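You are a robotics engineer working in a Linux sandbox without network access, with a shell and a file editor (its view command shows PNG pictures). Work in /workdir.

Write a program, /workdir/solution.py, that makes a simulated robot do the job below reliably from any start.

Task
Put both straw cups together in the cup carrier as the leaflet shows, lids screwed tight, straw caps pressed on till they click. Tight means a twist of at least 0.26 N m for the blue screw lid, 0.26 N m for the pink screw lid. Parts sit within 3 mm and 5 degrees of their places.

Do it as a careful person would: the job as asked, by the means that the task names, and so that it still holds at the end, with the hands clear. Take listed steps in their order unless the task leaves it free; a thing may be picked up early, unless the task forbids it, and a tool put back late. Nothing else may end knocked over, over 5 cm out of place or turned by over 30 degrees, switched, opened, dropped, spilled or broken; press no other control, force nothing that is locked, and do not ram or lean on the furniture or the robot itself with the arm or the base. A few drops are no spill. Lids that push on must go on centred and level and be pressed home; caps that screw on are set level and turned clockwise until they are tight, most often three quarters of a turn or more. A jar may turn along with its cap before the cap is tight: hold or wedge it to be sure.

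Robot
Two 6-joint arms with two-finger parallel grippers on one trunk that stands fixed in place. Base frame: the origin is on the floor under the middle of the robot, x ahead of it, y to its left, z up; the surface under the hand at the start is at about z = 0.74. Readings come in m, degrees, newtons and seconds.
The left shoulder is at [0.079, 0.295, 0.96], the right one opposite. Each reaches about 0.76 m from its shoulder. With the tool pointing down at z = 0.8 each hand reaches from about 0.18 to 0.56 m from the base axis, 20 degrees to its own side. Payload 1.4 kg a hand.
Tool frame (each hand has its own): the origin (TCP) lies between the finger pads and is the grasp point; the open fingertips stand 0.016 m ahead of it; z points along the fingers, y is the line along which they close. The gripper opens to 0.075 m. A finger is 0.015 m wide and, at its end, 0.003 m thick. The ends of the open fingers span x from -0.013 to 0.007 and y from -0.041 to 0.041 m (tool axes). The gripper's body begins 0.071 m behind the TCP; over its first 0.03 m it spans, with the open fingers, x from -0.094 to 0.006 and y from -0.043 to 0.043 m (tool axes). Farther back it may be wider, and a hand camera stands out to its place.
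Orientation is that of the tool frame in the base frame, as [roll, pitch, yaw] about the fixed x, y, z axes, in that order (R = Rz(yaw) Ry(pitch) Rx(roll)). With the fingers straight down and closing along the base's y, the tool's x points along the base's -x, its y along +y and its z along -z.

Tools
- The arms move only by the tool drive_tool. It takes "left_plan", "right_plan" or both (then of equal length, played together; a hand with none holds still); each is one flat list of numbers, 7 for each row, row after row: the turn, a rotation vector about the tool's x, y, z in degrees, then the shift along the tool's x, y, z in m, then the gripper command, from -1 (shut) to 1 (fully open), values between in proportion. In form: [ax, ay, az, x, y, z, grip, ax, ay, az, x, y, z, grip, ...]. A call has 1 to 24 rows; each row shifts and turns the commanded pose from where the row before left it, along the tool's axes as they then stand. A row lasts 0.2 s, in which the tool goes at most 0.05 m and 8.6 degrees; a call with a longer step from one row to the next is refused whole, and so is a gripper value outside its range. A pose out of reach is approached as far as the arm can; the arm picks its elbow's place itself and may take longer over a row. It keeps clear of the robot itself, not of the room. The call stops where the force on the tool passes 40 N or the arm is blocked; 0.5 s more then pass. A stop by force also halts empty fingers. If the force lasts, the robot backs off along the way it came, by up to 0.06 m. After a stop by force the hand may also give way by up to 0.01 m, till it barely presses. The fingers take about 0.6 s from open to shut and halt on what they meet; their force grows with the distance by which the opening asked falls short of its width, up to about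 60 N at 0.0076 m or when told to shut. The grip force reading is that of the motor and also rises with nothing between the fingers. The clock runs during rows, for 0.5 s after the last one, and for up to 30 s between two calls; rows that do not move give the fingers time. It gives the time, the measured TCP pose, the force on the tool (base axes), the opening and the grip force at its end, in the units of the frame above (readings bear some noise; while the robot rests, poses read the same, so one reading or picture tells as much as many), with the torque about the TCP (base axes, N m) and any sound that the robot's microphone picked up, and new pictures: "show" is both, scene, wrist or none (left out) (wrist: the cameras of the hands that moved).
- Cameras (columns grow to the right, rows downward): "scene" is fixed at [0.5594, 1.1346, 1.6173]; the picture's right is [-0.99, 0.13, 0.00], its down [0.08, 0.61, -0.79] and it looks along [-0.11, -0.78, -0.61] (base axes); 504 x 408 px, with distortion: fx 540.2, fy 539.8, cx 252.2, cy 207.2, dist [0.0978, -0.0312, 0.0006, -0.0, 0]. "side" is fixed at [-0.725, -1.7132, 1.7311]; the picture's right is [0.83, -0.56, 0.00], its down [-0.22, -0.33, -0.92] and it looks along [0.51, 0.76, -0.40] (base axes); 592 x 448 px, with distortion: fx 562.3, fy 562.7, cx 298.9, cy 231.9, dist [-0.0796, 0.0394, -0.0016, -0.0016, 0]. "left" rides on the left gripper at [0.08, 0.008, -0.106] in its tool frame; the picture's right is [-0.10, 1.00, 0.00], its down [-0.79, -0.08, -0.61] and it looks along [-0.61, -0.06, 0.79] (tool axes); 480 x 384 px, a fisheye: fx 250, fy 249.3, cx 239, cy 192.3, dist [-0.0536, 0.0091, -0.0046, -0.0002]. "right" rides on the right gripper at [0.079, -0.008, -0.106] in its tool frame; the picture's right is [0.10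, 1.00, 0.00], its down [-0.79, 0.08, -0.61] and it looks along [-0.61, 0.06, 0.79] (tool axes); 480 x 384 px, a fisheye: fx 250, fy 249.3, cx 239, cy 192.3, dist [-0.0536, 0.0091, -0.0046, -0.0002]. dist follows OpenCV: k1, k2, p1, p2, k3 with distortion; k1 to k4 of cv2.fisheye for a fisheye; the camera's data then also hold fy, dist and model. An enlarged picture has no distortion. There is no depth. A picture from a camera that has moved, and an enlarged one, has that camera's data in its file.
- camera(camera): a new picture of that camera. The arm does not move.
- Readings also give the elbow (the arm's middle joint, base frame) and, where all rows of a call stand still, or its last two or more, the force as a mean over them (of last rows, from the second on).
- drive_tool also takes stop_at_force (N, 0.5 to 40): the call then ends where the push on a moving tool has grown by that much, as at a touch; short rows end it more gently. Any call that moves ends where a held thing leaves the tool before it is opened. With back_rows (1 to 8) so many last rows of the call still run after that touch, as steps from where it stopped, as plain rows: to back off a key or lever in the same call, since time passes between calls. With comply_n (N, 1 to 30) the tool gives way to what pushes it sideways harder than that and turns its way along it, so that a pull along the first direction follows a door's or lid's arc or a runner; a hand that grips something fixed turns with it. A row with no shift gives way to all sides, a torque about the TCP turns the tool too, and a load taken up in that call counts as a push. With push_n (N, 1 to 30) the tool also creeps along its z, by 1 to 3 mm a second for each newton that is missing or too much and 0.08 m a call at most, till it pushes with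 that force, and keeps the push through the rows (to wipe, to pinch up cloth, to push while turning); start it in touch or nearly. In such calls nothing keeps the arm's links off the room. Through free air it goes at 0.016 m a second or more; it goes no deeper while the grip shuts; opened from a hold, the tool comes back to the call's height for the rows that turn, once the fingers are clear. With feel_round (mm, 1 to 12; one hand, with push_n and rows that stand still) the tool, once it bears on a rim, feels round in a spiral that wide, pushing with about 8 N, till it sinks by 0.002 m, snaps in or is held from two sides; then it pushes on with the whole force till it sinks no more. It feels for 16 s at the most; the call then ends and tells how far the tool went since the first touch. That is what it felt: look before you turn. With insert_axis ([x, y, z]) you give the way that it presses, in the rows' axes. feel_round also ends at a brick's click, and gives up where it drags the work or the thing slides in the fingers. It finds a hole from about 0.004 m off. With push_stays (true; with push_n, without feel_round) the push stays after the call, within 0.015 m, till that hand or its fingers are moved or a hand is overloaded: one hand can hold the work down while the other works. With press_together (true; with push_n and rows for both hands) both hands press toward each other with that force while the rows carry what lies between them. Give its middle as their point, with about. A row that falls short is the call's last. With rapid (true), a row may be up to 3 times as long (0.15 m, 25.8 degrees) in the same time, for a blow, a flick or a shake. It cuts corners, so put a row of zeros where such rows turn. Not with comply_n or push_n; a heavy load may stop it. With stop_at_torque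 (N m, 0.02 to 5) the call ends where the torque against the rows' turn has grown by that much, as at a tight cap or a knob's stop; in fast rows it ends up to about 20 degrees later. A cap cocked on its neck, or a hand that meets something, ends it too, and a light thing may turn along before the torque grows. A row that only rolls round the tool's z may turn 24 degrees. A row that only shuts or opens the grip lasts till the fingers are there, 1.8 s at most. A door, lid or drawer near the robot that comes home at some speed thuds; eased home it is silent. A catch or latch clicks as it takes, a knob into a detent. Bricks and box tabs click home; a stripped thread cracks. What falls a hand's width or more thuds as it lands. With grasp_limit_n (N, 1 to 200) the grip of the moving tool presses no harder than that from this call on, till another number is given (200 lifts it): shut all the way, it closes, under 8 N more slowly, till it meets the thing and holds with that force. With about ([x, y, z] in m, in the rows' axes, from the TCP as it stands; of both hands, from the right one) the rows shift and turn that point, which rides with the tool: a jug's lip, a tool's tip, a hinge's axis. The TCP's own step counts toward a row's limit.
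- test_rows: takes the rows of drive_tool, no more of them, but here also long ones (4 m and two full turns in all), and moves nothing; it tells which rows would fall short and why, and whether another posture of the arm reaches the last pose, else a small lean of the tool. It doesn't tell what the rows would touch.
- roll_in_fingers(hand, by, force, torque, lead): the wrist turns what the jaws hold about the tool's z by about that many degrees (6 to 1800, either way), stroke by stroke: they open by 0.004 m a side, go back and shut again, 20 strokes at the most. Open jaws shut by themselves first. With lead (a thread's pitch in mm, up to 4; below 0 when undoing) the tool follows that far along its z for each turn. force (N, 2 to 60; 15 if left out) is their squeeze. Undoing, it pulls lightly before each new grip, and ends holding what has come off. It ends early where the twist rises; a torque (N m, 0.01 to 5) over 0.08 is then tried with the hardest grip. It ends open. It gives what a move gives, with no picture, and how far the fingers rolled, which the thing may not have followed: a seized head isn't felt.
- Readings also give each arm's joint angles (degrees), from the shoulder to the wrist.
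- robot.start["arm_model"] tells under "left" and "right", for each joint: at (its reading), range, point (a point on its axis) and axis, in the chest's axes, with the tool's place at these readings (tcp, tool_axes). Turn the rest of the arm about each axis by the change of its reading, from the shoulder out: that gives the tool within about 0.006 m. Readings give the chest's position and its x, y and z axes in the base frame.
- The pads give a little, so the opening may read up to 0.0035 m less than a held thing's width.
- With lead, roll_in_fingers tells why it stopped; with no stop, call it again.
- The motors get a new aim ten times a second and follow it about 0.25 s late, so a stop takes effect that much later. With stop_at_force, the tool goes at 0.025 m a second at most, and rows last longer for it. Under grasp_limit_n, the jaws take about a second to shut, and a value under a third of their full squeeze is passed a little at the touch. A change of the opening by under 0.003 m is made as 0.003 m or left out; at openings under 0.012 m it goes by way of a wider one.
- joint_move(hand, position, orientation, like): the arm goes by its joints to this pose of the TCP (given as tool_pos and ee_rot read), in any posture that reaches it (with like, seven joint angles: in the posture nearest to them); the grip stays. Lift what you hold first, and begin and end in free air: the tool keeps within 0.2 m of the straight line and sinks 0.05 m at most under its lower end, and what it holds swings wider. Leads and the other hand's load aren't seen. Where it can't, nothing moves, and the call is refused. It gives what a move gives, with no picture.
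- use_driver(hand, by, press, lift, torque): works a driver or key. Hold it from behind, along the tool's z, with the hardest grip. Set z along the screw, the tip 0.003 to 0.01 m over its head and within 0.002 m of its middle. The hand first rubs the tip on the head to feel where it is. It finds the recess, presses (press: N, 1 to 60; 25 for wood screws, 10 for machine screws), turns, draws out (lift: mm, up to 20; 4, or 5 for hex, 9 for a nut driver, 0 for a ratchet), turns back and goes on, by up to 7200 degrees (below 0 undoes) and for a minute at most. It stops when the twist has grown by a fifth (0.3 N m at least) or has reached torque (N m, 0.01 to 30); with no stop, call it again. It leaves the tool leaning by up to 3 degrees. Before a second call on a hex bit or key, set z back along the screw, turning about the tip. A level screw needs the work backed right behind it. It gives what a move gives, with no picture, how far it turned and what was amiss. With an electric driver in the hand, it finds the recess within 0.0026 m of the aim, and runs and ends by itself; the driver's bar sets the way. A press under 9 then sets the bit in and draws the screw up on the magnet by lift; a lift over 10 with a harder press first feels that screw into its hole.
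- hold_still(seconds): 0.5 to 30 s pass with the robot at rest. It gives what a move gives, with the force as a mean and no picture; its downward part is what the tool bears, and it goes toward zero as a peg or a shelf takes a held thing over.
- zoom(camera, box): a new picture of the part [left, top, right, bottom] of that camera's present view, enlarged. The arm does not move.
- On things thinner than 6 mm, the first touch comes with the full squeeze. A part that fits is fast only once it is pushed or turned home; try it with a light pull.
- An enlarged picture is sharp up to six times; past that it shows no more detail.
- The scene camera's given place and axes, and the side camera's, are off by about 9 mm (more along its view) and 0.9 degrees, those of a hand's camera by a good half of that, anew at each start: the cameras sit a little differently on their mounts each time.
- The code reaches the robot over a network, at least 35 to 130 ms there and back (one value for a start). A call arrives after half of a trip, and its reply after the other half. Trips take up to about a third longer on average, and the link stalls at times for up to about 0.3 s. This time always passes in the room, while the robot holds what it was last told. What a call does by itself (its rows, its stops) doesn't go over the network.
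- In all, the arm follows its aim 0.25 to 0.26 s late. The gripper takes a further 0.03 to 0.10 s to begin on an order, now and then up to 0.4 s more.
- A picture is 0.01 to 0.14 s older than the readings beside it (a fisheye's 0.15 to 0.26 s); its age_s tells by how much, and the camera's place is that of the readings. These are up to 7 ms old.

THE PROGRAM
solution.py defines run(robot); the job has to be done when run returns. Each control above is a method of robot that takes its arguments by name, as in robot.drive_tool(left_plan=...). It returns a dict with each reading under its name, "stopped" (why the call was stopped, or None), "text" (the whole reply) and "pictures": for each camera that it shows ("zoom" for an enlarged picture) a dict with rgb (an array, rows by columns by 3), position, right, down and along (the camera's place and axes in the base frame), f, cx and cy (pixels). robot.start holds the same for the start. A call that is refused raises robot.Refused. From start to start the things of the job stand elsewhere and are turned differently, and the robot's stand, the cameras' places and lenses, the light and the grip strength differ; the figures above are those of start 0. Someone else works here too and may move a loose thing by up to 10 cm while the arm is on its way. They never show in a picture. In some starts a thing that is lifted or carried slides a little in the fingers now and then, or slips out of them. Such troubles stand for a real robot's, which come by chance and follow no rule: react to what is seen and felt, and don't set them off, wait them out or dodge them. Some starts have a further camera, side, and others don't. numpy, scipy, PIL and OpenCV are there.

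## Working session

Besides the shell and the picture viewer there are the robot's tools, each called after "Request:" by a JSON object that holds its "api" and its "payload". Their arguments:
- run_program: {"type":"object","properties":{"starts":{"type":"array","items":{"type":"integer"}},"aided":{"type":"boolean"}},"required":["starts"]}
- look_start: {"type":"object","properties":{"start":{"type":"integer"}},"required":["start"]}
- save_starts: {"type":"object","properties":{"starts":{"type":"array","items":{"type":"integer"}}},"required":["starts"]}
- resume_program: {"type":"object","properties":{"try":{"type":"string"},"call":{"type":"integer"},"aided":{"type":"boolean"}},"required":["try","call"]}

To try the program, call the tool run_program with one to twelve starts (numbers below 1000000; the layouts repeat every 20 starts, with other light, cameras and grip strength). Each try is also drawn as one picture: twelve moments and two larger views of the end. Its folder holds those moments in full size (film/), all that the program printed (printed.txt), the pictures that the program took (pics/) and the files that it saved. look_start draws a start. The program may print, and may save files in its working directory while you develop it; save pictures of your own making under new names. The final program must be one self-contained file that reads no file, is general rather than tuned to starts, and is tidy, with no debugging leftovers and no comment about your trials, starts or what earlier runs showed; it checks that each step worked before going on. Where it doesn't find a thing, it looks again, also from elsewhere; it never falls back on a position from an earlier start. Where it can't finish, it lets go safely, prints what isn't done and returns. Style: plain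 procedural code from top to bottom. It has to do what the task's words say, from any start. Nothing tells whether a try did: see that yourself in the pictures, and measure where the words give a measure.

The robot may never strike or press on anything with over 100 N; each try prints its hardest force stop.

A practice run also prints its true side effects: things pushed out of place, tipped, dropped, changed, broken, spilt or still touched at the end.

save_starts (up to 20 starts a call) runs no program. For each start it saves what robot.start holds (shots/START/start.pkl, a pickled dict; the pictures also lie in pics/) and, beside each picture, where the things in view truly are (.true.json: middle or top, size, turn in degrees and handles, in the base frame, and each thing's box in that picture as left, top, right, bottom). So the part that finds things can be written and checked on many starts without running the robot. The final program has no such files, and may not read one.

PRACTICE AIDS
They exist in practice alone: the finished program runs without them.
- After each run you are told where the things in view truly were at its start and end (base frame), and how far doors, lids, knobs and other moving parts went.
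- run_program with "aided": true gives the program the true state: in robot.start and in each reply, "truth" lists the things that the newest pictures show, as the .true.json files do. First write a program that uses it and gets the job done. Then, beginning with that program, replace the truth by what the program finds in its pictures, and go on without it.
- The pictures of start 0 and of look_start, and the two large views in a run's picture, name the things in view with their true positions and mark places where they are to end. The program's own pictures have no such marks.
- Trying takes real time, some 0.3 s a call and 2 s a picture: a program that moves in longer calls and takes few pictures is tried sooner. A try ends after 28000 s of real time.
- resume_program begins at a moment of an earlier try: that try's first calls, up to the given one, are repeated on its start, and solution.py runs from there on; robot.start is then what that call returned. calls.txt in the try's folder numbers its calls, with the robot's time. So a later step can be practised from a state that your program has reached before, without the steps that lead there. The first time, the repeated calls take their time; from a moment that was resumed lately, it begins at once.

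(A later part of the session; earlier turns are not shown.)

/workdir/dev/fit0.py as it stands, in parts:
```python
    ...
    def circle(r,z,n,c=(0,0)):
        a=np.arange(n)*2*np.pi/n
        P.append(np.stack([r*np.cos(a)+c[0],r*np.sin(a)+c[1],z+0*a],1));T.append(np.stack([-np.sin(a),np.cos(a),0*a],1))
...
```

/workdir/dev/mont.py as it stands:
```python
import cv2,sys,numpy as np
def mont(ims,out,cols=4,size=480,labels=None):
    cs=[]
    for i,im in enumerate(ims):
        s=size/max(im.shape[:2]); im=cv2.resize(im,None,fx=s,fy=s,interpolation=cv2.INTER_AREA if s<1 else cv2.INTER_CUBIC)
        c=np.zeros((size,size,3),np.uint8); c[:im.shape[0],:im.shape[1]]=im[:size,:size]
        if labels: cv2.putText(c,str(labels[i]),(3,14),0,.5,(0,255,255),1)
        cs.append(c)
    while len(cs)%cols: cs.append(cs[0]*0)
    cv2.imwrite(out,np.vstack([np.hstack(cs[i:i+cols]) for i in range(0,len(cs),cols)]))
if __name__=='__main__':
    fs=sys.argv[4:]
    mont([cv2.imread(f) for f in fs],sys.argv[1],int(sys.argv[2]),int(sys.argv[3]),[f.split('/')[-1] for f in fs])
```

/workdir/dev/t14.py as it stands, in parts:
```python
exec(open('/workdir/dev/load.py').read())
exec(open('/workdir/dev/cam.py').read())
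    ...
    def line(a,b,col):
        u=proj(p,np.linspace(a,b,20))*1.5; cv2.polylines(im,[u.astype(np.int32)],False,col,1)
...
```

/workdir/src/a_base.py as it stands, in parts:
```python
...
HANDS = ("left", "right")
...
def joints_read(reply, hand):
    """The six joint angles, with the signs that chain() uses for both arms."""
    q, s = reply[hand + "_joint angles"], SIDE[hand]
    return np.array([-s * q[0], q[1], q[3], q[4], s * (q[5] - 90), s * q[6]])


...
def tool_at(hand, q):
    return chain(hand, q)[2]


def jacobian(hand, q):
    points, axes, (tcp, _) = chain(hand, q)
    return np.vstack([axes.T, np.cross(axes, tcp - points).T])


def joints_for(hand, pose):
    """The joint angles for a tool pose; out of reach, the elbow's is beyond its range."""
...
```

Request:
{"api": "run_program", "payload": {"starts": [0,1,2]}}

```text
start 0: the program ran to its end; ended at 70 s after 56 calls; force stops 0; side effects: none; picture: runs/005_start0/film.png
truly, at the start (base frame, m): cup carrier middle [0.38, -0.088, 0.748], turned 172.0 degrees; blue bumper middle [0.427, 0.312, 0.756], turned 15.0 degrees; blue cup middle [0.524, 0.31, 0.787], turned -95.0 degrees; fruit basket middle [0.603, 0.244, 0.779], turned -90.0 degrees; blue straw middle [0.591, 0.023, 0.81], turned 10.0 degrees; pink bumper middle [0.591, -0.183, 0.756], turned -31.0 degrees; pink cup middle [0.488, 0.089, 0.787], turned -71.0 degrees; fruit basket middle [0.548, -0.292, 0.779], turned -79.0 degrees; pink straw middle [0.601, -0.037, 0.81], turned 10.0 degrees; blue screw lid middle [0.594, 0.437, 0.755], turned -153.0 degrees; blue straw cap middle [0.314, 0.149, 0.749], turned 17.0 degrees; pink screw lid middle [0.396, -0.393, 0.755], turned -80.0 degrees; pink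 straw cap middle [0.412, 0.016, 0.749], turned -76.0 degrees; straw stand middle [0.596, -0.007, 0.76], turned -80.0 degrees
truly, at the end (base frame, m): cup carrier middle [0.38, -0.088, 0.748], turned 172.0 degrees; blue bumper middle [0.427, 0.312, 0.756], turned 15.0 degrees; blue cup middle [0.524, 0.31, 0.787], turned -95.0 degrees; fruit basket middle [0.603, 0.244, 0.779], turned -90.0 degrees; blue straw middle [0.591, 0.023, 0.81], turned 10.0 degrees; pink bumper middle [0.591, -0.183, 0.756], turned -31.0 degrees; pink cup middle [0.488, 0.089, 0.787], turned -71.0 degrees; fruit basket middle [0.548, -0.292, 0.779], turned -79.0 degrees; pink straw middle [0.601, -0.037, 0.81], turned 10.0 degrees; blue screw lid middle [0.594, 0.437, 0.755], turned -153.0 degrees; blue straw cap middle [0.314, 0.149, 0.749], turned 17.0 degrees; pink screw lid middle [0.396, -0.393, 0.755], turned -80.0 degrees; pink straw cap middle [0.412, 0.016, 0.749], turned -76.0 degrees; straw stand middle [0.596, -0.007, 0.76], turned -80.0 degrees; leaflet middle [0.756, -0.01, 0.873], turned -89.0 degrees; alarm clock middle [0.777, 0.511, 0.816], turned -102.0 degrees
 -0.3 -0.1] F [0.9, 0.1, -0.8] stopped in row 3 (right hand): the force on the tool changed by as much as was asked; the commanded pose now lies on the row's line, as far along as the tool got
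time_s: 51.8
left_tool_pos: [0.591, 0.2439, 0.9532]
left_ee_rot: [-178.5, 31.8, 176.4]
left_ft_force: [-1.5, 0.6, -1.0]
left_torque: [-0.04, 0.0, 0.0]
left_finger_gap: 0.075
left_finger_force: 0.0
left_joint angles: [5.8, 41.1, 0.0, 57.7, 49.4, 89.7, 1.9]
left_elbow: [0.2529, 0.2798, 1.159]
right_tool_pos: [0.3318, -0.2486, 0.7571]
right_ee_rot: [179.6, 0.3, 179.9]
right_ft_force: [0.9, 0.1, -0.8]
still t 53.2 read [ 331.1 -248.6  757. ] read-aim [-0.7  0.  -0.1] [ 0.   0.2 -0. ] F [-0.6, -0.5, 1.1] None
up t 54.4 read [ 328.2 -249.6  822.4] read-aim [-3.6 -1.  -4.7] [-0.2  1.1  0. ] F [1.6, -0.5, -1.8] None
down t 55.4 read [ 333.2 -248.1  800.4] read-aim [1.4 0.5 3.3] [-0.  -0.1  0.1] F [0.0, -1.1, 2.6] None
down t 56.4 read [ 332.2 -248.6  764.7] read-aim [0.4 0.  2.6] [-0.1  0.2 -0. ] F [0.2, 0.0, 1.2] None
push t 58.9 read [ 333.3 -248.5  755.3] read-aim [ 1.5  0.1 -6.8] [-0.3  0.1 -0. ] F [-3.2, 0.4, 16.3] None
time_s: 58.9
left_tool_pos: [0.5911, 0.2439, 0.9532]
left_ee_rot: [-178.6, 31.8, 176.4]
left_ft_force: [-1.0, 0.2, -0.4]
left_mean force: [-1.14, -0.03, -0.4]
left_torque: [0.02, -0.04, -0.03]
left_finger_gap: 0.075
left_finger_force: 0.0
left_joint angles: [5.8, 41.1, 0.0, 57.7, 49.4, 89.7, 1.9]
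left_elbow: [0.2529, 0.2798, 1.159]
right_tool_pos: [0.3333, -0.2485, 0.7553]
right_ee_rot: [179.9, 0.
still t 60.1 read [ 333.3 -248.5  755.3] read-aim [0. 0. 0.] [0. 0. 0.] F [-4.2, -0.5, 16.2] None
up t 61.3 read [ 327.4 -249.4  801. ] read-aim [ -5.9  -0.9 -24.3] [-0.1  1.   0. ] F [0.4, -0.5, -1.6] None
down t 62.3 read [ 332.2 -249.2  778.7] read-aim [ -1.1  -0.7 -16.6] [-0.  -0.1 -0.1] F [-0.4, -0.1, 2.8] None
press t 63.5 read [ 331.7 -249.2  756.1] read-aim [ -1.6  -0.7 -14.2] [ 0.   0.1 -0.1] F [-0.4, 0.4, 6.5] None
press t 64.7 read [ 331.6 -249.3  755.6] read-aim [-1.7 -0.8 -6.7] [ 0.   0.1 -0.1] F [-1.8, -0.5, 10.7] None
press t 66.0 read [ 331.4 -249.   755. ] read-aim [-1.9 -0.5  0.7] [-0.1  0.1 -0.1] F [-4.5, 0.5, 17.8] None
press t 67.2 read [ 331.6 -249.3  754.2] read-aim [-1.7 -0.8  7.9] [-0.4  0.6 -0.2] F [-3.2, 1.2, 23.5] None
press t 68.4 read [ 331.8 -249.6  753.7] read-aim [-1.5 -1.1 15.4] [-0.8  1.  -0.3] F [-2.8, 0.4, 29.8] None
up t 69.8 read [ 328.1 -250.1  814.3] read-aim [ -5.2  -1.6 -24. ] [-0.7  0.9 -0.2] F [-0.3, 1.0, -1.1] None

start 1: the program ran to its end; ended at 40 s after 38 calls; force stops 0; side effects: none; picture: runs/005_start1/film.png
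truly, at the start (base frame, m): cup carrier middle [0.406, 0.04, 0.748], turned -17.0 degrees; blue bumper middle [0.489, 0.303, 0.756], turned 67.0 degrees; blue cup middle [0.38, 0.373, 0.787], turned 87.0 degrees; fruit basket middle [0.535, 0.192, 0.779], turned 84.0 degrees; blue straw middle [0.599, 0.028, 0.81], turned 9.0 degrees; pink bumper middle [0.607, -0.158, 0.756], turned -136.0 degrees; pink cup middle [0.486, -0.137, 0.787], turned 23.0 degrees; fruit basket middle [0.606, -0.324, 0.779], turned 139.0 degrees; pink straw middle [0.608, -0.032, 0.81], turned 9.0 degrees; blue screw lid middle [0.631, 0.143, 0.755], turned -156.0 degrees; blue straw cap middle [0.531, 0.44, 0.749], turned 55.0 degrees; pink screw lid middle [0.294, -0.274, 0.755], turned -70.0 degrees; pink straw cap middle [0.446, -0.283, 0.749], turned 45.0 degrees; straw stand middle [0.603, -0.002, 0.76], turned -81.0 degrees
truly, at the end (base frame, m): cup carrier middle [0.406, 0.04, 0.748], turned -17.0 degrees; blue bumper middle [0.489, 0.303, 0.756], turned 67.0 degrees; blue cup middle [0.38, 0.373, 0.787], turned 87.0 degrees; fruit basket middle [0.535, 0.192, 0.779], turned 84.0 degrees; blue straw middle [0.599, 0.028, 0.81], turned 9.0 degrees; pink bumper middle [0.607, -0.158, 0.756], turned -136.0 degrees; pink cup middle [0.486, -0.137, 0.787], turned 23.0 degrees; fruit basket middle [0.606, -0.324, 0.779], turned 139.0 degrees; pink straw middle [0.608, -0.032, 0.81], turned 9.0 degrees; blue screw lid middle [0.631, 0.143, 0.755], turned -156.0 degrees; blue straw cap middle [0.531, 0.44, 0.749], turned 55.0 degrees; pink screw lid middle [0.294, -0.274, 0.755], turned -70.0 degrees; pink straw cap middle [0.446, -0.283, 0.749], turned 45.0 degrees; straw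 stand middle [0.603, -0.002, 0.76], turned -81.0 degrees; leaflet middle [0.802, -0.013, 0.873], turned -94.0 degrees; alarm clock middle [0.827, 0.511, 0.816], turned -102.0 degrees
real 82.55409502983093 sim 40.0

start 2: the program ran to its end; ended at 42 s after 38 calls; force stops 0; side effects: none; picture: runs/005_start2/film.png
truly, at the start (base frame, m): cup carrier middle [0.424, -0.114, 0.748], turned -2.0 degrees; blue bumper middle [0.259, -0.053, 0.756], turned 142.0 degrees; blue cup middle [0.567, -0.008, 0.787], turned -79.0 degrees; fruit basket middle [0.404, 0.004, 0.779], turned -142.0 degrees; blue straw middle [0.612, -0.106, 0.81], turned 3.0 degrees; pink bumper middle [0.454, -0.239, 0.756], turned -73.0 degrees; pink cup middle [0.433, -0.333, 0.787], turned 56.0 degrees; fruit basket middle [0.666, -0.36, 0.779], turned -141.0 degrees; pink straw middle [0.615, -0.166, 0.81], turned 3.0 degrees; blue screw lid middle [0.412, 0.166, 0.755], turned -122.0 degrees; blue straw cap middle [0.601, 0.249, 0.749], turned -159.0 degrees; pink screw lid middle [0.575, -0.327, 0.755], turned -104.0 degrees; pink straw cap middle [0.524, -0.215, 0.749], turned -100.0 degrees; straw stand middle [0.614, -0.136, 0.76], turned -87.0 degrees
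truly, at the end (base frame, m): cup carrier middle [0.424, -0.114, 0.748], turned -2.0 degrees; blue bumper middle [0.259, -0.053, 0.756], turned 142.0 degrees; blue cup middle [0.567, -0.008, 0.787], turned -79.0 degrees; fruit basket middle [0.404, 0.004, 0.779], turned -142.0 degrees; blue straw middle [0.612, -0.106, 0.81], turned 3.0 degrees; pink bumper middle [0.454, -0.239, 0.756], turned -73.0 degrees; pink cup middle [0.433, -0.333, 0.787], turned 56.0 degrees; fruit basket middle [0.666, -0.36, 0.779], turned -141.0 degrees; pink straw middle [0.615, -0.166, 0.81], turned 3.0 degrees; blue screw lid middle [0.412, 0.166, 0.755], turned -122.0 degrees; blue straw cap middle [0.601, 0.249, 0.749], turned -159.0 degrees; pink screw lid middle [0.575, -0.327, 0.755], turned -104.0 degrees; pink straw cap middle [0.524, -0.215, 0.749], turned -100.0 degrees; straw stand middle [0.614, -0.136, 0.76], turned -87.0 degrees; leaflet middle [0.78, -0.089, 0.873], turned -93.0 degrees; alarm clock middle [0.777, 0.411, 0.816], turned -102.0 degrees
real 83.02393984794617 sim 42.4
```

```bash
cd /workdir && cat > dev/t15.py <<'EOF'
exec(open('/workdir/dev/load.py').read())
def pose_read(r,h): return np.array(r[h+'_tool_pos']),Rotation.from_euler('xyz',r[h+'_ee_rot'],degrees=True).as_matrix()
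import matplotlib; matplotlib.use('Agg'); import matplotlib.pyplot as plt
fig,ax=plt.subplots(4,6,figsize=(18,10))
for row,(st,h) in enumerate(((0,'right'),(1,'left'))):
    log=pickle.load(open(f'runs/005_start{st}/log.pkl','rb'))[:38]
    Q=np.array([joints_for(h,pose_read(l['r'],h)) for l in log]); C=np.array([joints_for(h,l['aim'][h]) for l in log])
    tau=np.array([jacobian(h,q).T@np.r_[l['r'][h+'_torque'],l['r'][h+'_ft_force']] for q,l in zip(Q,log)])
    for j in range(6):
        d=np.r_[0,np.diff(Q[:,j])]
        for sl,c in ((slice(0,19),'b'),(slice(19,38),'r')):
            ax[2*row,j].plot(np.clip(d[sl],-2,2),(C-Q)[sl,j],c+'.'); ax[2*row+1,j].plot((C-Q)[sl,j],tau[sl,j],c+'.')
        ax[2*row,j].grid(); ax[2*row+1,j].grid()
        print(st,j,np.polyfit(np.radians(C-Q)[:,j],tau[:,j],1))
    print([np.round(Q[i]-Q[i-1],2) for i,l in enumerate(log) if l['tag']=='rest'])
plt.tight_layout(); plt.savefig('v/z.png',dpi=80)
EOF
python3 dev/t15.py
```

```text
Traceback (most recent call last):
  File "/workdir/dev/t15.py", line 3, in <module>
    import matplotlib; matplotlib.use('Agg'); import matplotlib.pyplot as plt
    ^^^^^^^^^^^^^^^^^
ModuleNotFoundError: No module named 'matplotlib'
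```

```bash
cd /workdir && cat > dev/t15.py <<'EOF'
exec(open('/workdir/dev/load.py').read())
def pose_read(r,h): return np.array(r[h+'_tool_pos']),Rotation.from_euler('xyz',r[h+'_ee_rot'],degrees=True).as_matrix()
rows=[]
for st,h in ((0,'right'),(1,'left'),(2,'right')):
    log=pickle.load(open(f'runs/005_start{st}/log.pkl','rb'))[:38]
    Q=np.array([joints_for(h,pose_read(l['r'],h)) for l in log]); C=np.array([joints_for(h,l['aim'][h]) for l in log])
    tau=np.array([jacobian(h,q).T@np.r_[l['r'][h+'_torque'],l['r'][h+'_ft_force']] for q,l in zip(Q,log)])
    ims=[]
    for j in range(6):
        d=np.r_[0,np.diff(Q[:,j])]; im=np.full((240,260,3),255,np.uint8)
        cv2.line(im,(130,0),(130,240),(200,)*3)
        for v in(-1,-.5,0,.5,1): cv2.line(im,(0,int(120-v*100)),(260,int(120-v*100)),(200,)*3)
        for i in range(38): cv2.circle(im,(int(130+60*np.clip(d[i],-2,2)),int(120-100*(C-Q)[i,j])),2,(255,0,0) if i<19 else (0,0,255),-1)
        ims.append(im)
        k=np.polyfit(np.radians(C-Q)[:,j],tau[:,j],1); print(st,j,k,np.std(tau[:,j]-np.polyval(k,np.radians(C-Q)[:,j])).round(3))
    rows.append(np.hstack(ims))
    print([np.round(Q[i]-Q[i-1],2) for i,l in enumerate(log) if l['tag']=='rest'])
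cv2.imwrite('v/z.png',np.vstack(rows))
EOF
python3 dev/t15.py
```

```text
0 0 [-47.568   0.01 ] 0.201
0 1 [13.742  0.062] 0.667
0 2 [-126.941    0.112] 0.956
0 3 [24.698  0.159] 1.037
0 4 [-5.045 -0.006] 0.108
0 5 [-3.769 -0.003] 0.035
[array([ 0.  ,  0.11, -0.16,  0.15, -0.  , -0.  ]), array([ 0.03,  0.09, -0.01,  0.12,  0.01,  0.07]), array([ 0.06, -0.08,  0.23, -0.15, -0.13, -0.06]), array([ 0.05, -0.12,  0.21, -0.19, -0.13, -0.04])]
1 0 [-53.669   0.052] 0.222
1 1 [9.756 0.178] 0.718
1 2 [-73.935   0.236] 1.093
1 3 [28.563  0.348] 0.951
1 4 [-5.594 -0.014] 0.109
1 5 [-6.399 -0.002] 0.042
[array([ 0.  ,  0.  , -0.02,  0.02,  0.  ,  0.  ]), array([ 0.  ,  0.03, -0.04,  0.02, -0.  , -0.  ]), array([ 0.  ,  0.01, -0.06,  0.05,  0.06,  0.08]), array([-0.04, -0.02,  0.06, -0.04, -0.03, -0.05])]
2 0 [-34.915  -0.046] 0.213
2 1 [21.437  0.146] 0.561
2 2 [-81.472   0.516] 0.897
2 3 [-4.902  0.2  ] 0.93
2 4 [-6.776 -0.014] 0.101
2 5 [-7.423  0.006] 0.043
[array([-0.07,  0.02, -0.04,  0.01,  0.  , -0.03]), array([ 0.  ,  0.08, -0.11,  0.13,  0.01, -0.  ]), array([ 0.02, -0.02,  0.06, -0.04, -0.05, -0.11]), array([ 0.01,  0.  , -0.  ,  0.  , -0.01, -0.01])]
```

View /workdir/v/z.png

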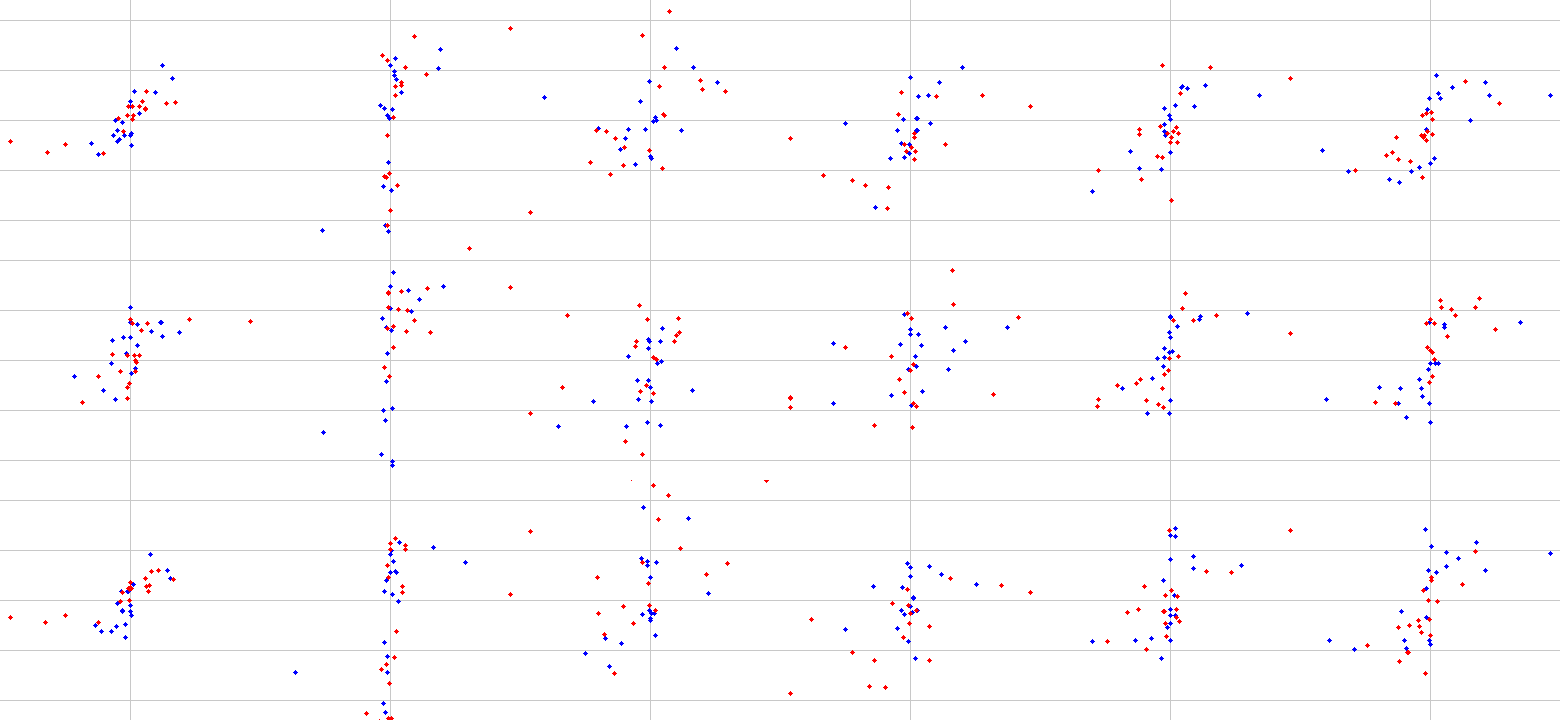

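```bash
cd /workdir && cat > dev/t16.py <<'EOF'
exec(open('/workdir/dev/load.py').read())
from scipy.optimize import least_squares
def pose_read(r,h): return np.array(r[h+'_tool_pos']),Rotation.from_euler('xyz',r[h+'_ee_rot'],degrees=True).as_matrix()
for st in (0,1,2):
  for h in HANDS:
    log=pickle.load(open(f'runs/005_start{st}/log.pkl','rb'))[:38]
    Q=np.array([joints_for(h,pose_read(l['r'],h)) for l in log]); C=np.array([joints_for(h,l['aim'][h]) for l in log])
    Qr=np.array([joints_read(l['r'],h) for l in log])
    idx=[i for i in range(1,38) if log[i]['tag']=='small']
    def pred(x,i):
        band=x[:6]; bias=x[6:12] if i<19 else x[12:18]; soft=x[18:24]
        e=C[i]-bias-Q[i-1]
        return Q[i-1]+np.sign(e)*np.maximum(abs(e)-band,0)+soft*np.clip(e,-band,band)
    f=least_squares(lambda x:np.concatenate([pred(x,i)-Q[i] for i in idx]+[.1*x[6:]]),np.r_[[.3]*6,np.zeros(18)],loss='soft_l1',f_scale=.1)
    err=np.array([(tool_at(h,pred(f.x,i))[0]-tool_at(h,Q[i])[0])*1000 for i in idx])
    raw=np.array([(tool_at(h,C[i])[0]-tool_at(h,Q[i])[0])*1000 for i in idx])
    print(st,h,'band',f.x[:6].round(2),'bias',f.x[6:12].round(2),f.x[12:18].round(2),'soft',f.x[18:].round(2)); print('     q rms',np.array([pred(f.x,i)-Q[i] for i in idx]).std(0).round(2),'tcp rms',err.std(0).round(2),'raw',raw.std(0).round(2),'ik-read',(Q-Qr).std(0).round(2))
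    if st==1 and h=='left':
        for i in range(19): print(log[i]['tag'],(C[i]-C[0]).round(2),(Qr[i]-C[0]).round(2),log[i]['r'][h+'_ft_force'],log[i]['r'][h+'_torque'])
EOF
python3 dev/t16.py
```

```text
0 left band [0.46 0.94 0.57 0.59 0.69 0.66] bias [ 0.01 -0.28 -0.17 -0.05 -0.02  0.01] [ 0.03  0.01 -0.14 -0.01 -0.08 -0.08] soft [0.5  0.08 0.21 0.34 0.36 0.3 ]
     q rms [0.07 0.14 0.19 0.18 0.09 0.09] tcp rms [0.83 0.6  1.28] raw [1.53 1.98 5.01] ik-read [0.03 0.05 0.08 0.06 0.04 0.03]
0 right band [0.58 0.98 0.49 0.93 0.72 0.56] bias [ 0.06 -0.24  0.14 -0.09 -0.08 -0.11] [-0.03 -0.36  0.08 -0.25 -0.08 -0.01] soft [0.5  0.09 0.26 0.52 0.37 0.32]
     q rms [0.07 0.09 0.22 0.14 0.11 0.1 ] tcp rms [0.61 0.54 1.1 ] raw [1.6  2.05 3.87] ik-read [0.03 0.06 0.09 0.07 0.04 0.04]
1 left band [0.51 0.87 0.53 0.46 0.56 0.51] bias [ 0.02 -0.13 -0.21 -0.09  0.09  0.  ] [ 0.02 -0.27 -0.16 -0.01  0.04  0.03] soft [0.38 0.03 0.18 0.22 0.31 0.18]
     q rms [0.1  0.15 0.29 0.25 0.1  0.09] tcp rms [0.7  0.8  1.05] raw [1.43 2.3  4.88] ik-read [0.03 0.06 0.09 0.07 0.04 0.04]
big [0. 0. 0. 0. 0. 0.] [-0.53 -0.57  0.3  -0.23  0.4   0.63] [-3.6, -0.3, -1.3] [0.04, -0.07, 0.09]
small [ 0.36  1.11  0.45 -1.95  1.36  0.67] [-0.03  0.33  0.3  -1.53  0.9   0.73] [-2.6, -0.4, -0.4] [-0.02, 0.01, 0.0]
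rest [ 0.36  1.11  0.45 -1.95  1.36  0.67] [-0.03  0.33  0.3  -1.53  0.9   0.73] [-3.6, 0.5, 1.0] [-0.03, 0.0, 0.01]
small [-0.11  0.67  0.01 -0.95  0.98  0.26] [-0.33  0.33  0.1  -0.73  0.9   0.63] [-4.3, 1.4, -2.2] [-0.03, -0.03, -0.02]
small [-1.4  -0.72 -0.1  -0.96  0.83  0.34] [-1.23  0.23 -0.   -0.73  0.8   0.53] [2.1, 0.4, 0.1] [-0.03, 0.0, 0.04]
small [-1.23 -1.54  0.03 -0.59 -0.28 -0.24] [-1.13 -0.77 -0.   -0.43 -0.    0.03] [2.2, -1.1, -0.2] [0.01, 0.0, 0.06]
small [-0.24  0.12  0.46 -1.64  0.9  -0.92] [-0.63 -0.67  0.6  -1.73  0.5  -0.47] [1.6, -1.7, 2.0] [-0.02, 0.07, 0.04]
small [-0.14  0.26 -0.3  -1.93  0.77 -0.97] [-0.53 -0.47  0.4  -1.83  0.5  -0.57] [-6.1, 1.0, -1.7] [-0.01, 0.04, 0.0]
small [-0.5   0.66 -0.05 -0.72  0.3  -1.72] [-0.53  0.13  0.1  -0.93  0.2  -1.47] [-4.3, 1.3, -1.2] [-0.03, 0.0, 0.06]
small [ 0.09  0.89 -0.44 -0.5   0.52 -0.87] [-0.23  0.43 -0.   -0.83  0.3  -1.27] [-4.3, 0.3, -2.2] [0.0, -0.01, -0.01]
small [-0.09  0.67 -2.23  0.15 -0.61  0.68] [-0.33  0.33 -1.6  -0.23 -0.1   0.33] [-3.4, 0.7, -1.5] [-0.01, -0.07, -0.07]
rest [-0.09  0.67 -2.23  0.15 -0.61  0.68] [-0.33  0.33 -1.6  -0.23 -0.1   0.33] [-3.4, 0.9, -1.7] [0.04, -0.06, -0.06]
small [ 0.8   0.4  -2.    0.2  -0.56  1.07] [ 0.57  0.33 -1.6  -0.23 -0.4   0.43] [2.1, -1.4, 0.8] [0.02, -0.02, -0.08]
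small [ 1.31 -0.68 -2.95  0.57  1.39  0.05] [ 1.07  0.23 -2.4   0.37  0.9   0.33] [-0.7, 0.0, -2.9] [-0.03, -0.01, 0.05]
small [ 0.72 -0.3  -2.18 -0.19  0.75 -0.63] [ 0.77  0.33 -2.4   0.17  0.8  -0.07] [2.9, -0.3, -0.1] [-0.02, 0.02, 0.05]
small [ 1.04 -0.78 -1.83  0.51  0.95 -2.18] [ 0.87  0.13 -2.1   0.27  0.9  -1.77] [5.8, -1.3, 1.2] [-0.04, -0.01, 0.06]
small [ 0.15 -0.45 -2.63  0.35  1.29 -1.69] [ 0.47  0.13 -2.    0.27  0.9  -1.67] [1.4, 0.0, 0.1] [-0.08, 0.02, 0.01]
small [-0.18 -0.39 -1.89  0.32  0.88 -1.06] [ 0.17  0.13 -2.    0.27  0.8  -1.37] [1.6, 0.1, 0.0] [0.0, -0.04, -0.08]
small [ 0.11 -0.17 -1.91  2.24  1.24 -1.54] [ 0.27  0.13 -1.9   1.97  0.9  -1.47] [0.8, 0.4, -0.1] [-0.01, -0.01, -0.01]
1 right band [0.49 0.97 1.16 0.77 0.71 0.68] bias [-0.01 -0.12 -0.16 -0.08 -0.01 -0.13] [-0.01 -0.68  0.14 -0.01  0.01 -0.1 ] soft [0.52 0.12 0.42 0.45 0.26 0.25]
     q rms [0.1  0.16 0.34 0.22 0.1  0.11] tcp rms [0.83 0.76 1.37] raw [2.21 2.08 4.13] ik-read [0.03 0.06 0.08 0.07 0.04 0.04]
2 left band [0.57 1.13 0.19 0.51 0.64 0.4 ] bias [-0.01 -0.09 -0.19  0.04 -0.02  0.03] [-0.01 -0.21  0.08 -0.17 -0.04  0.06] soft [ 0.54  0.05 -0.27  0.32  0.42  0.09]
     q rms [0.08 0.1  0.22 0.18 0.08 0.09] tcp rms [0.72 0.64 0.81] raw [1.4  2.07 5.3 ] ik-read [0.03 0.04 0.09 0.07 0.04 0.04]
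2 right band [0.59 0.89 0.41 0.52 0.5  0.7 ] bias [ 0.01 -0.28 -0.05 -0.03  0.03  0.02] [ 0.03 -0.3   0.29 -0.24  0.03 -0.07] soft [ 0.55  0.08 -0.13  0.34  0.14  0.35]
     q rms [0.07 0.1  0.24 0.17 0.14 0.12] tcp rms [0.8  0.54 1.09] raw [1.94 2.05 4.67] ik-read [0.04 0.05 0.1  0.06 0.04 0.04]
```

```bash
cd /workdir && cat > dev/t17.py <<'EOF'
exec(open('/workdir/dev/load.py').read())
from scipy.optimize import least_squares
def pose_read(r,h): return np.array(r[h+'_tool_pos']),Rotation.from_euler('xyz',r[h+'_ee_rot'],degrees=True).as_matrix()
log=pickle.load(open('runs/005_start0/log.pkl','rb'))[38:]
h='right'
for l in log:
    q=joints_for(h,pose_read(l['r'],h)); c=joints_for(h,l['aim'][h]); J=jacobian(h,q)
    print(q.round(1),(c-q).round(2),(J.T@np.r_[l['r'][h+'_torque'],l['r'][h+'_ft_force']]).round(2),l['r'][h+'_ft_force'],l['r'][h+'_torque'])
D=[]
for st in (0,1,2):
  for h in HANDS:
    log=pickle.load(open(f'runs/005_start{st}/log.pkl','rb'))[:38]
    Q=np.array([joints_for(h,pose_read(l['r'],h)) for l in log]); C=np.array([joints_for(h,l['aim'][h]) for l in log])
    D.append((h,Q,C,[l['tag'] for l in log]))
def res(x,tcp=False):
    band,x0=x[:6],abs(x[6:12]); out=[]
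    for k,(h,Q,C,tags) in enumerate(D):
        for i in range(1,38):
            if tags[i]!='small': continue
            bias=x[12+12*k+6*(i>=19):][:6]
            j=i+1 if i<37 and tags[i+1]=='rest' else i
            lag=C[i-1]-Q[i-1]-bias; dc=C[i]-C[i-1]; lo,hi=np.full(6,-9.),np.full(6,9.)
            for _ in range(22):
                d=(lo+hi)/2; s=np.sign(d)*band; need=d+(s-np.clip(lag,-band,band))*(1-np.exp(-abs(d)/x0))
                hi=np.where(need>dc,d,hi); lo=np.where(need>dc,lo,d)
            out.append((tool_at(h,Q[i-1]+d)[0]-tool_at(h,Q[j])[0])*1000 if tcp else Q[i-1]+d-Q[j])
    return np.array(out)
f=least_squares(lambda x:np.r_[res(x).ravel(),.1*x[12:]],np.r_[[.35,.85,.5,.45,.45,.45],[.2]*6,np.zeros(72)],loss='soft_l1',f_scale=.1,diff_step=None,x_scale=1,max_nfev=12,jac=lambda x:np.array([(np.r_[res(x+.01*e).ravel(),.1*(x+.01*e)[12:]]-r0)/.01 for r0 in [np.r_[res(x).ravel(),.1*x[12:]]] for e in np.eye(len(x))]).T)
print(f.x[:12].round(2),f.x[12:].reshape(-1,6).mean(0).round(2),res(f.x).std(0),res(f.x,True).std(0))
EOF
time python3 dev/t17.py
```

```text
[  8.7  12.2 105.1  62.7   0.3  -8.7] [ 0.33 -0.67  0.56  0.16 -0.3  -0.33] [ 0.12  0.18  0.13 -0.06  0.09  0.06] [0.0, 0.2, -0.8] [0.07, -0.01, 0.07]
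[  9.   22.7 120.2  36.5   0.4  -9.1] [ 0.06  0.66  0.21 -0.2  -0.4   0.04] [-0.2  -0.69 -0.43  0.13 -0.03  0.03] [0.2, -0.7, 2.8] [0.06, 0.05, 0.0]
[  8.9  20.  118.5  42.6   0.4  -9. ] [ 0.14 -0.65 -0.66  0.25 -0.37 -0.05] [-0.2   0.6   0.47 -0.07 -0.1   0.07] [-0.2, -0.9, -2.4] [0.07, -0.03, 0.03]
[  9.1  30.3 122.5  26.9   0.3  -9.2] [-0.    4.87  0.73 -5.23 -0.35  0.1 ] [ 0.    0.06 -0.25 -0.21  0.    0.02] [0.9, 0.1, -0.8] [0.01, 0.04, 0.02]
[  9.1  30.3 122.5  27.    0.4  -9.2] [-0.   -0.06  0.03 -0.16 -0.03  0.  ] [-0.09 -0.2   0.1   0.15 -0.03  0.03] [-0.6, -0.5, 1.1] [0.04, -0.05, 0.01]
[  9.   20.6 118.2  41.9   0.3  -9.1] [ 0.06 -0.89 -0.26  0.03  0.02 -0.06] [-0.23  0.21 -0.33 -0.48 -0.09  0.  ] [1.6, -0.5, -1.8] [0.05, -0.03, -0.02]
[  9.1  23.5 119.9  36.1   0.3  -9.1] [-0.07  0.31  0.52 -0.73  0.02 -0.03] [-0.24 -0.61 -0.29  0.18 -0.12  0.11] [0.0, -1.1, 2.6] [0.03, 0.04, 0.06]
[  9.1  29.2 121.9  28.8   0.3  -9.2] [-0.02  0.22  0.45 -0.88  0.07  0.02] [ 0.02 -0.31 -0.2   0.04  0.03  0.03] [0.2, 0.0, 1.2] [0.02, 0.04, 0.03]
[  9.2  30.9 122.   26.9   0.1  -9.3] [-0.12 -1.5   0.33  1.02  0.28  0.12] [ 0.34 -3.6  -0.69  1.41 -0.21  0.05] [-3.2, 0.4, 16.3] [-0.47, -0.1, 0.07]
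[  9.2  30.9 122.   26.9   0.1  -9.3] [0. 0. 0. 0. 0. 0.] [ 0.09 -3.36 -0.21  1.66 -0.32  0.03] [-4.2, -0.5, 16.2] [-0.45, -0.12, 0.01]
[  9.1  23.4 120.1  37.2   0.1  -9.2] [ 0.02 -3.08 -2.56  4.63 -0.06 -0.02] [-0.14  0.32  0.07 -0.19 -0.07  0.03] [0.4, -0.5, -1.6] [0.04, -0.03, 0.01]
[  9.1  26.7 121.4  31.5   0.1  -9.3] [ 0.1  -2.27 -1.44  3.81  0.02  0.  ] [-0.02 -0.61 -0.18  0.25 -0.02 -0.01] [-0.4, -0.1, 2.8] [-0.04, 0.03, -0.01]
[  9.1  30.6 122.3  27.    0.1  -9.3] [ 0.1  -2.21 -0.91  3.02 -0.02 -0.  ] [ 0.16 -1.66 -0.71  0.3  -0.13  0.01] [-0.4, 0.4, 6.5] [-0.24, -0.1, 0.03]
[  9.1  30.6 122.4  26.9   0.1  -9.3] [ 0.11 -0.95 -0.62  1.47 -0.02 -0.01] [-0.03 -2.4  -0.54  0.87 -0.23  0.03] [-1.8, -0.5, 10.7] [-0.26, -0.08, 0.01]
[  9.2  30.7 122.4  26.7  -0.   -9.4] [ 0.    0.33 -0.38 -0.06  0.08  0.1 ] [ 0.4  -3.7  -0.31  1.78 -0.19  0.01] [-4.5, 0.5, 17.8] [-0.51, -0.12, 0.03]
[  9.2  31.3 121.8  27.3  -0.2  -9.5] [-0.03  1.17  0.46 -2.28  0.3   0.23] [ 0.51 -5.41 -1.51  1.78 -0.28 -0.03] [-3.2, 1.2, 23.5] [-0.71, -0.11, 0.02]
[  9.3  31.8 121.3  27.9  -0.6  -9.7] [-0.13  2.16  1.16 -4.44  0.62  0.43] [ 0.23 -7.1  -2.36  2.03 -0.61 -0.04] [-2.8, 0.4, 29.8] [-0.91, -0.17, -0.02]
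[  9.3  21.7 118.9  40.2  -0.5  -9.6] [-0.12 -2.87 -2.65  4.52  0.54  0.32] [ 0.22  0.24  0.17 -0.07  0.13 -0.11] [-0.3, 1.0, -1.1] [-0.03, -0.06, -0.06]
[0.27 0.89 0.51 0.45 0.44 0.43 0.15 0.04 0.05 0.11 0.11 0.06] [ 0.02 -0.24 -0.   -0.07 -0.01 -0.03] [0.077 0.147 0.296 0.23  0.111 0.117] [0.864 0.608 1.353]
real	0m44.594s
user	0m45.013s
sys	0m0.074s
```

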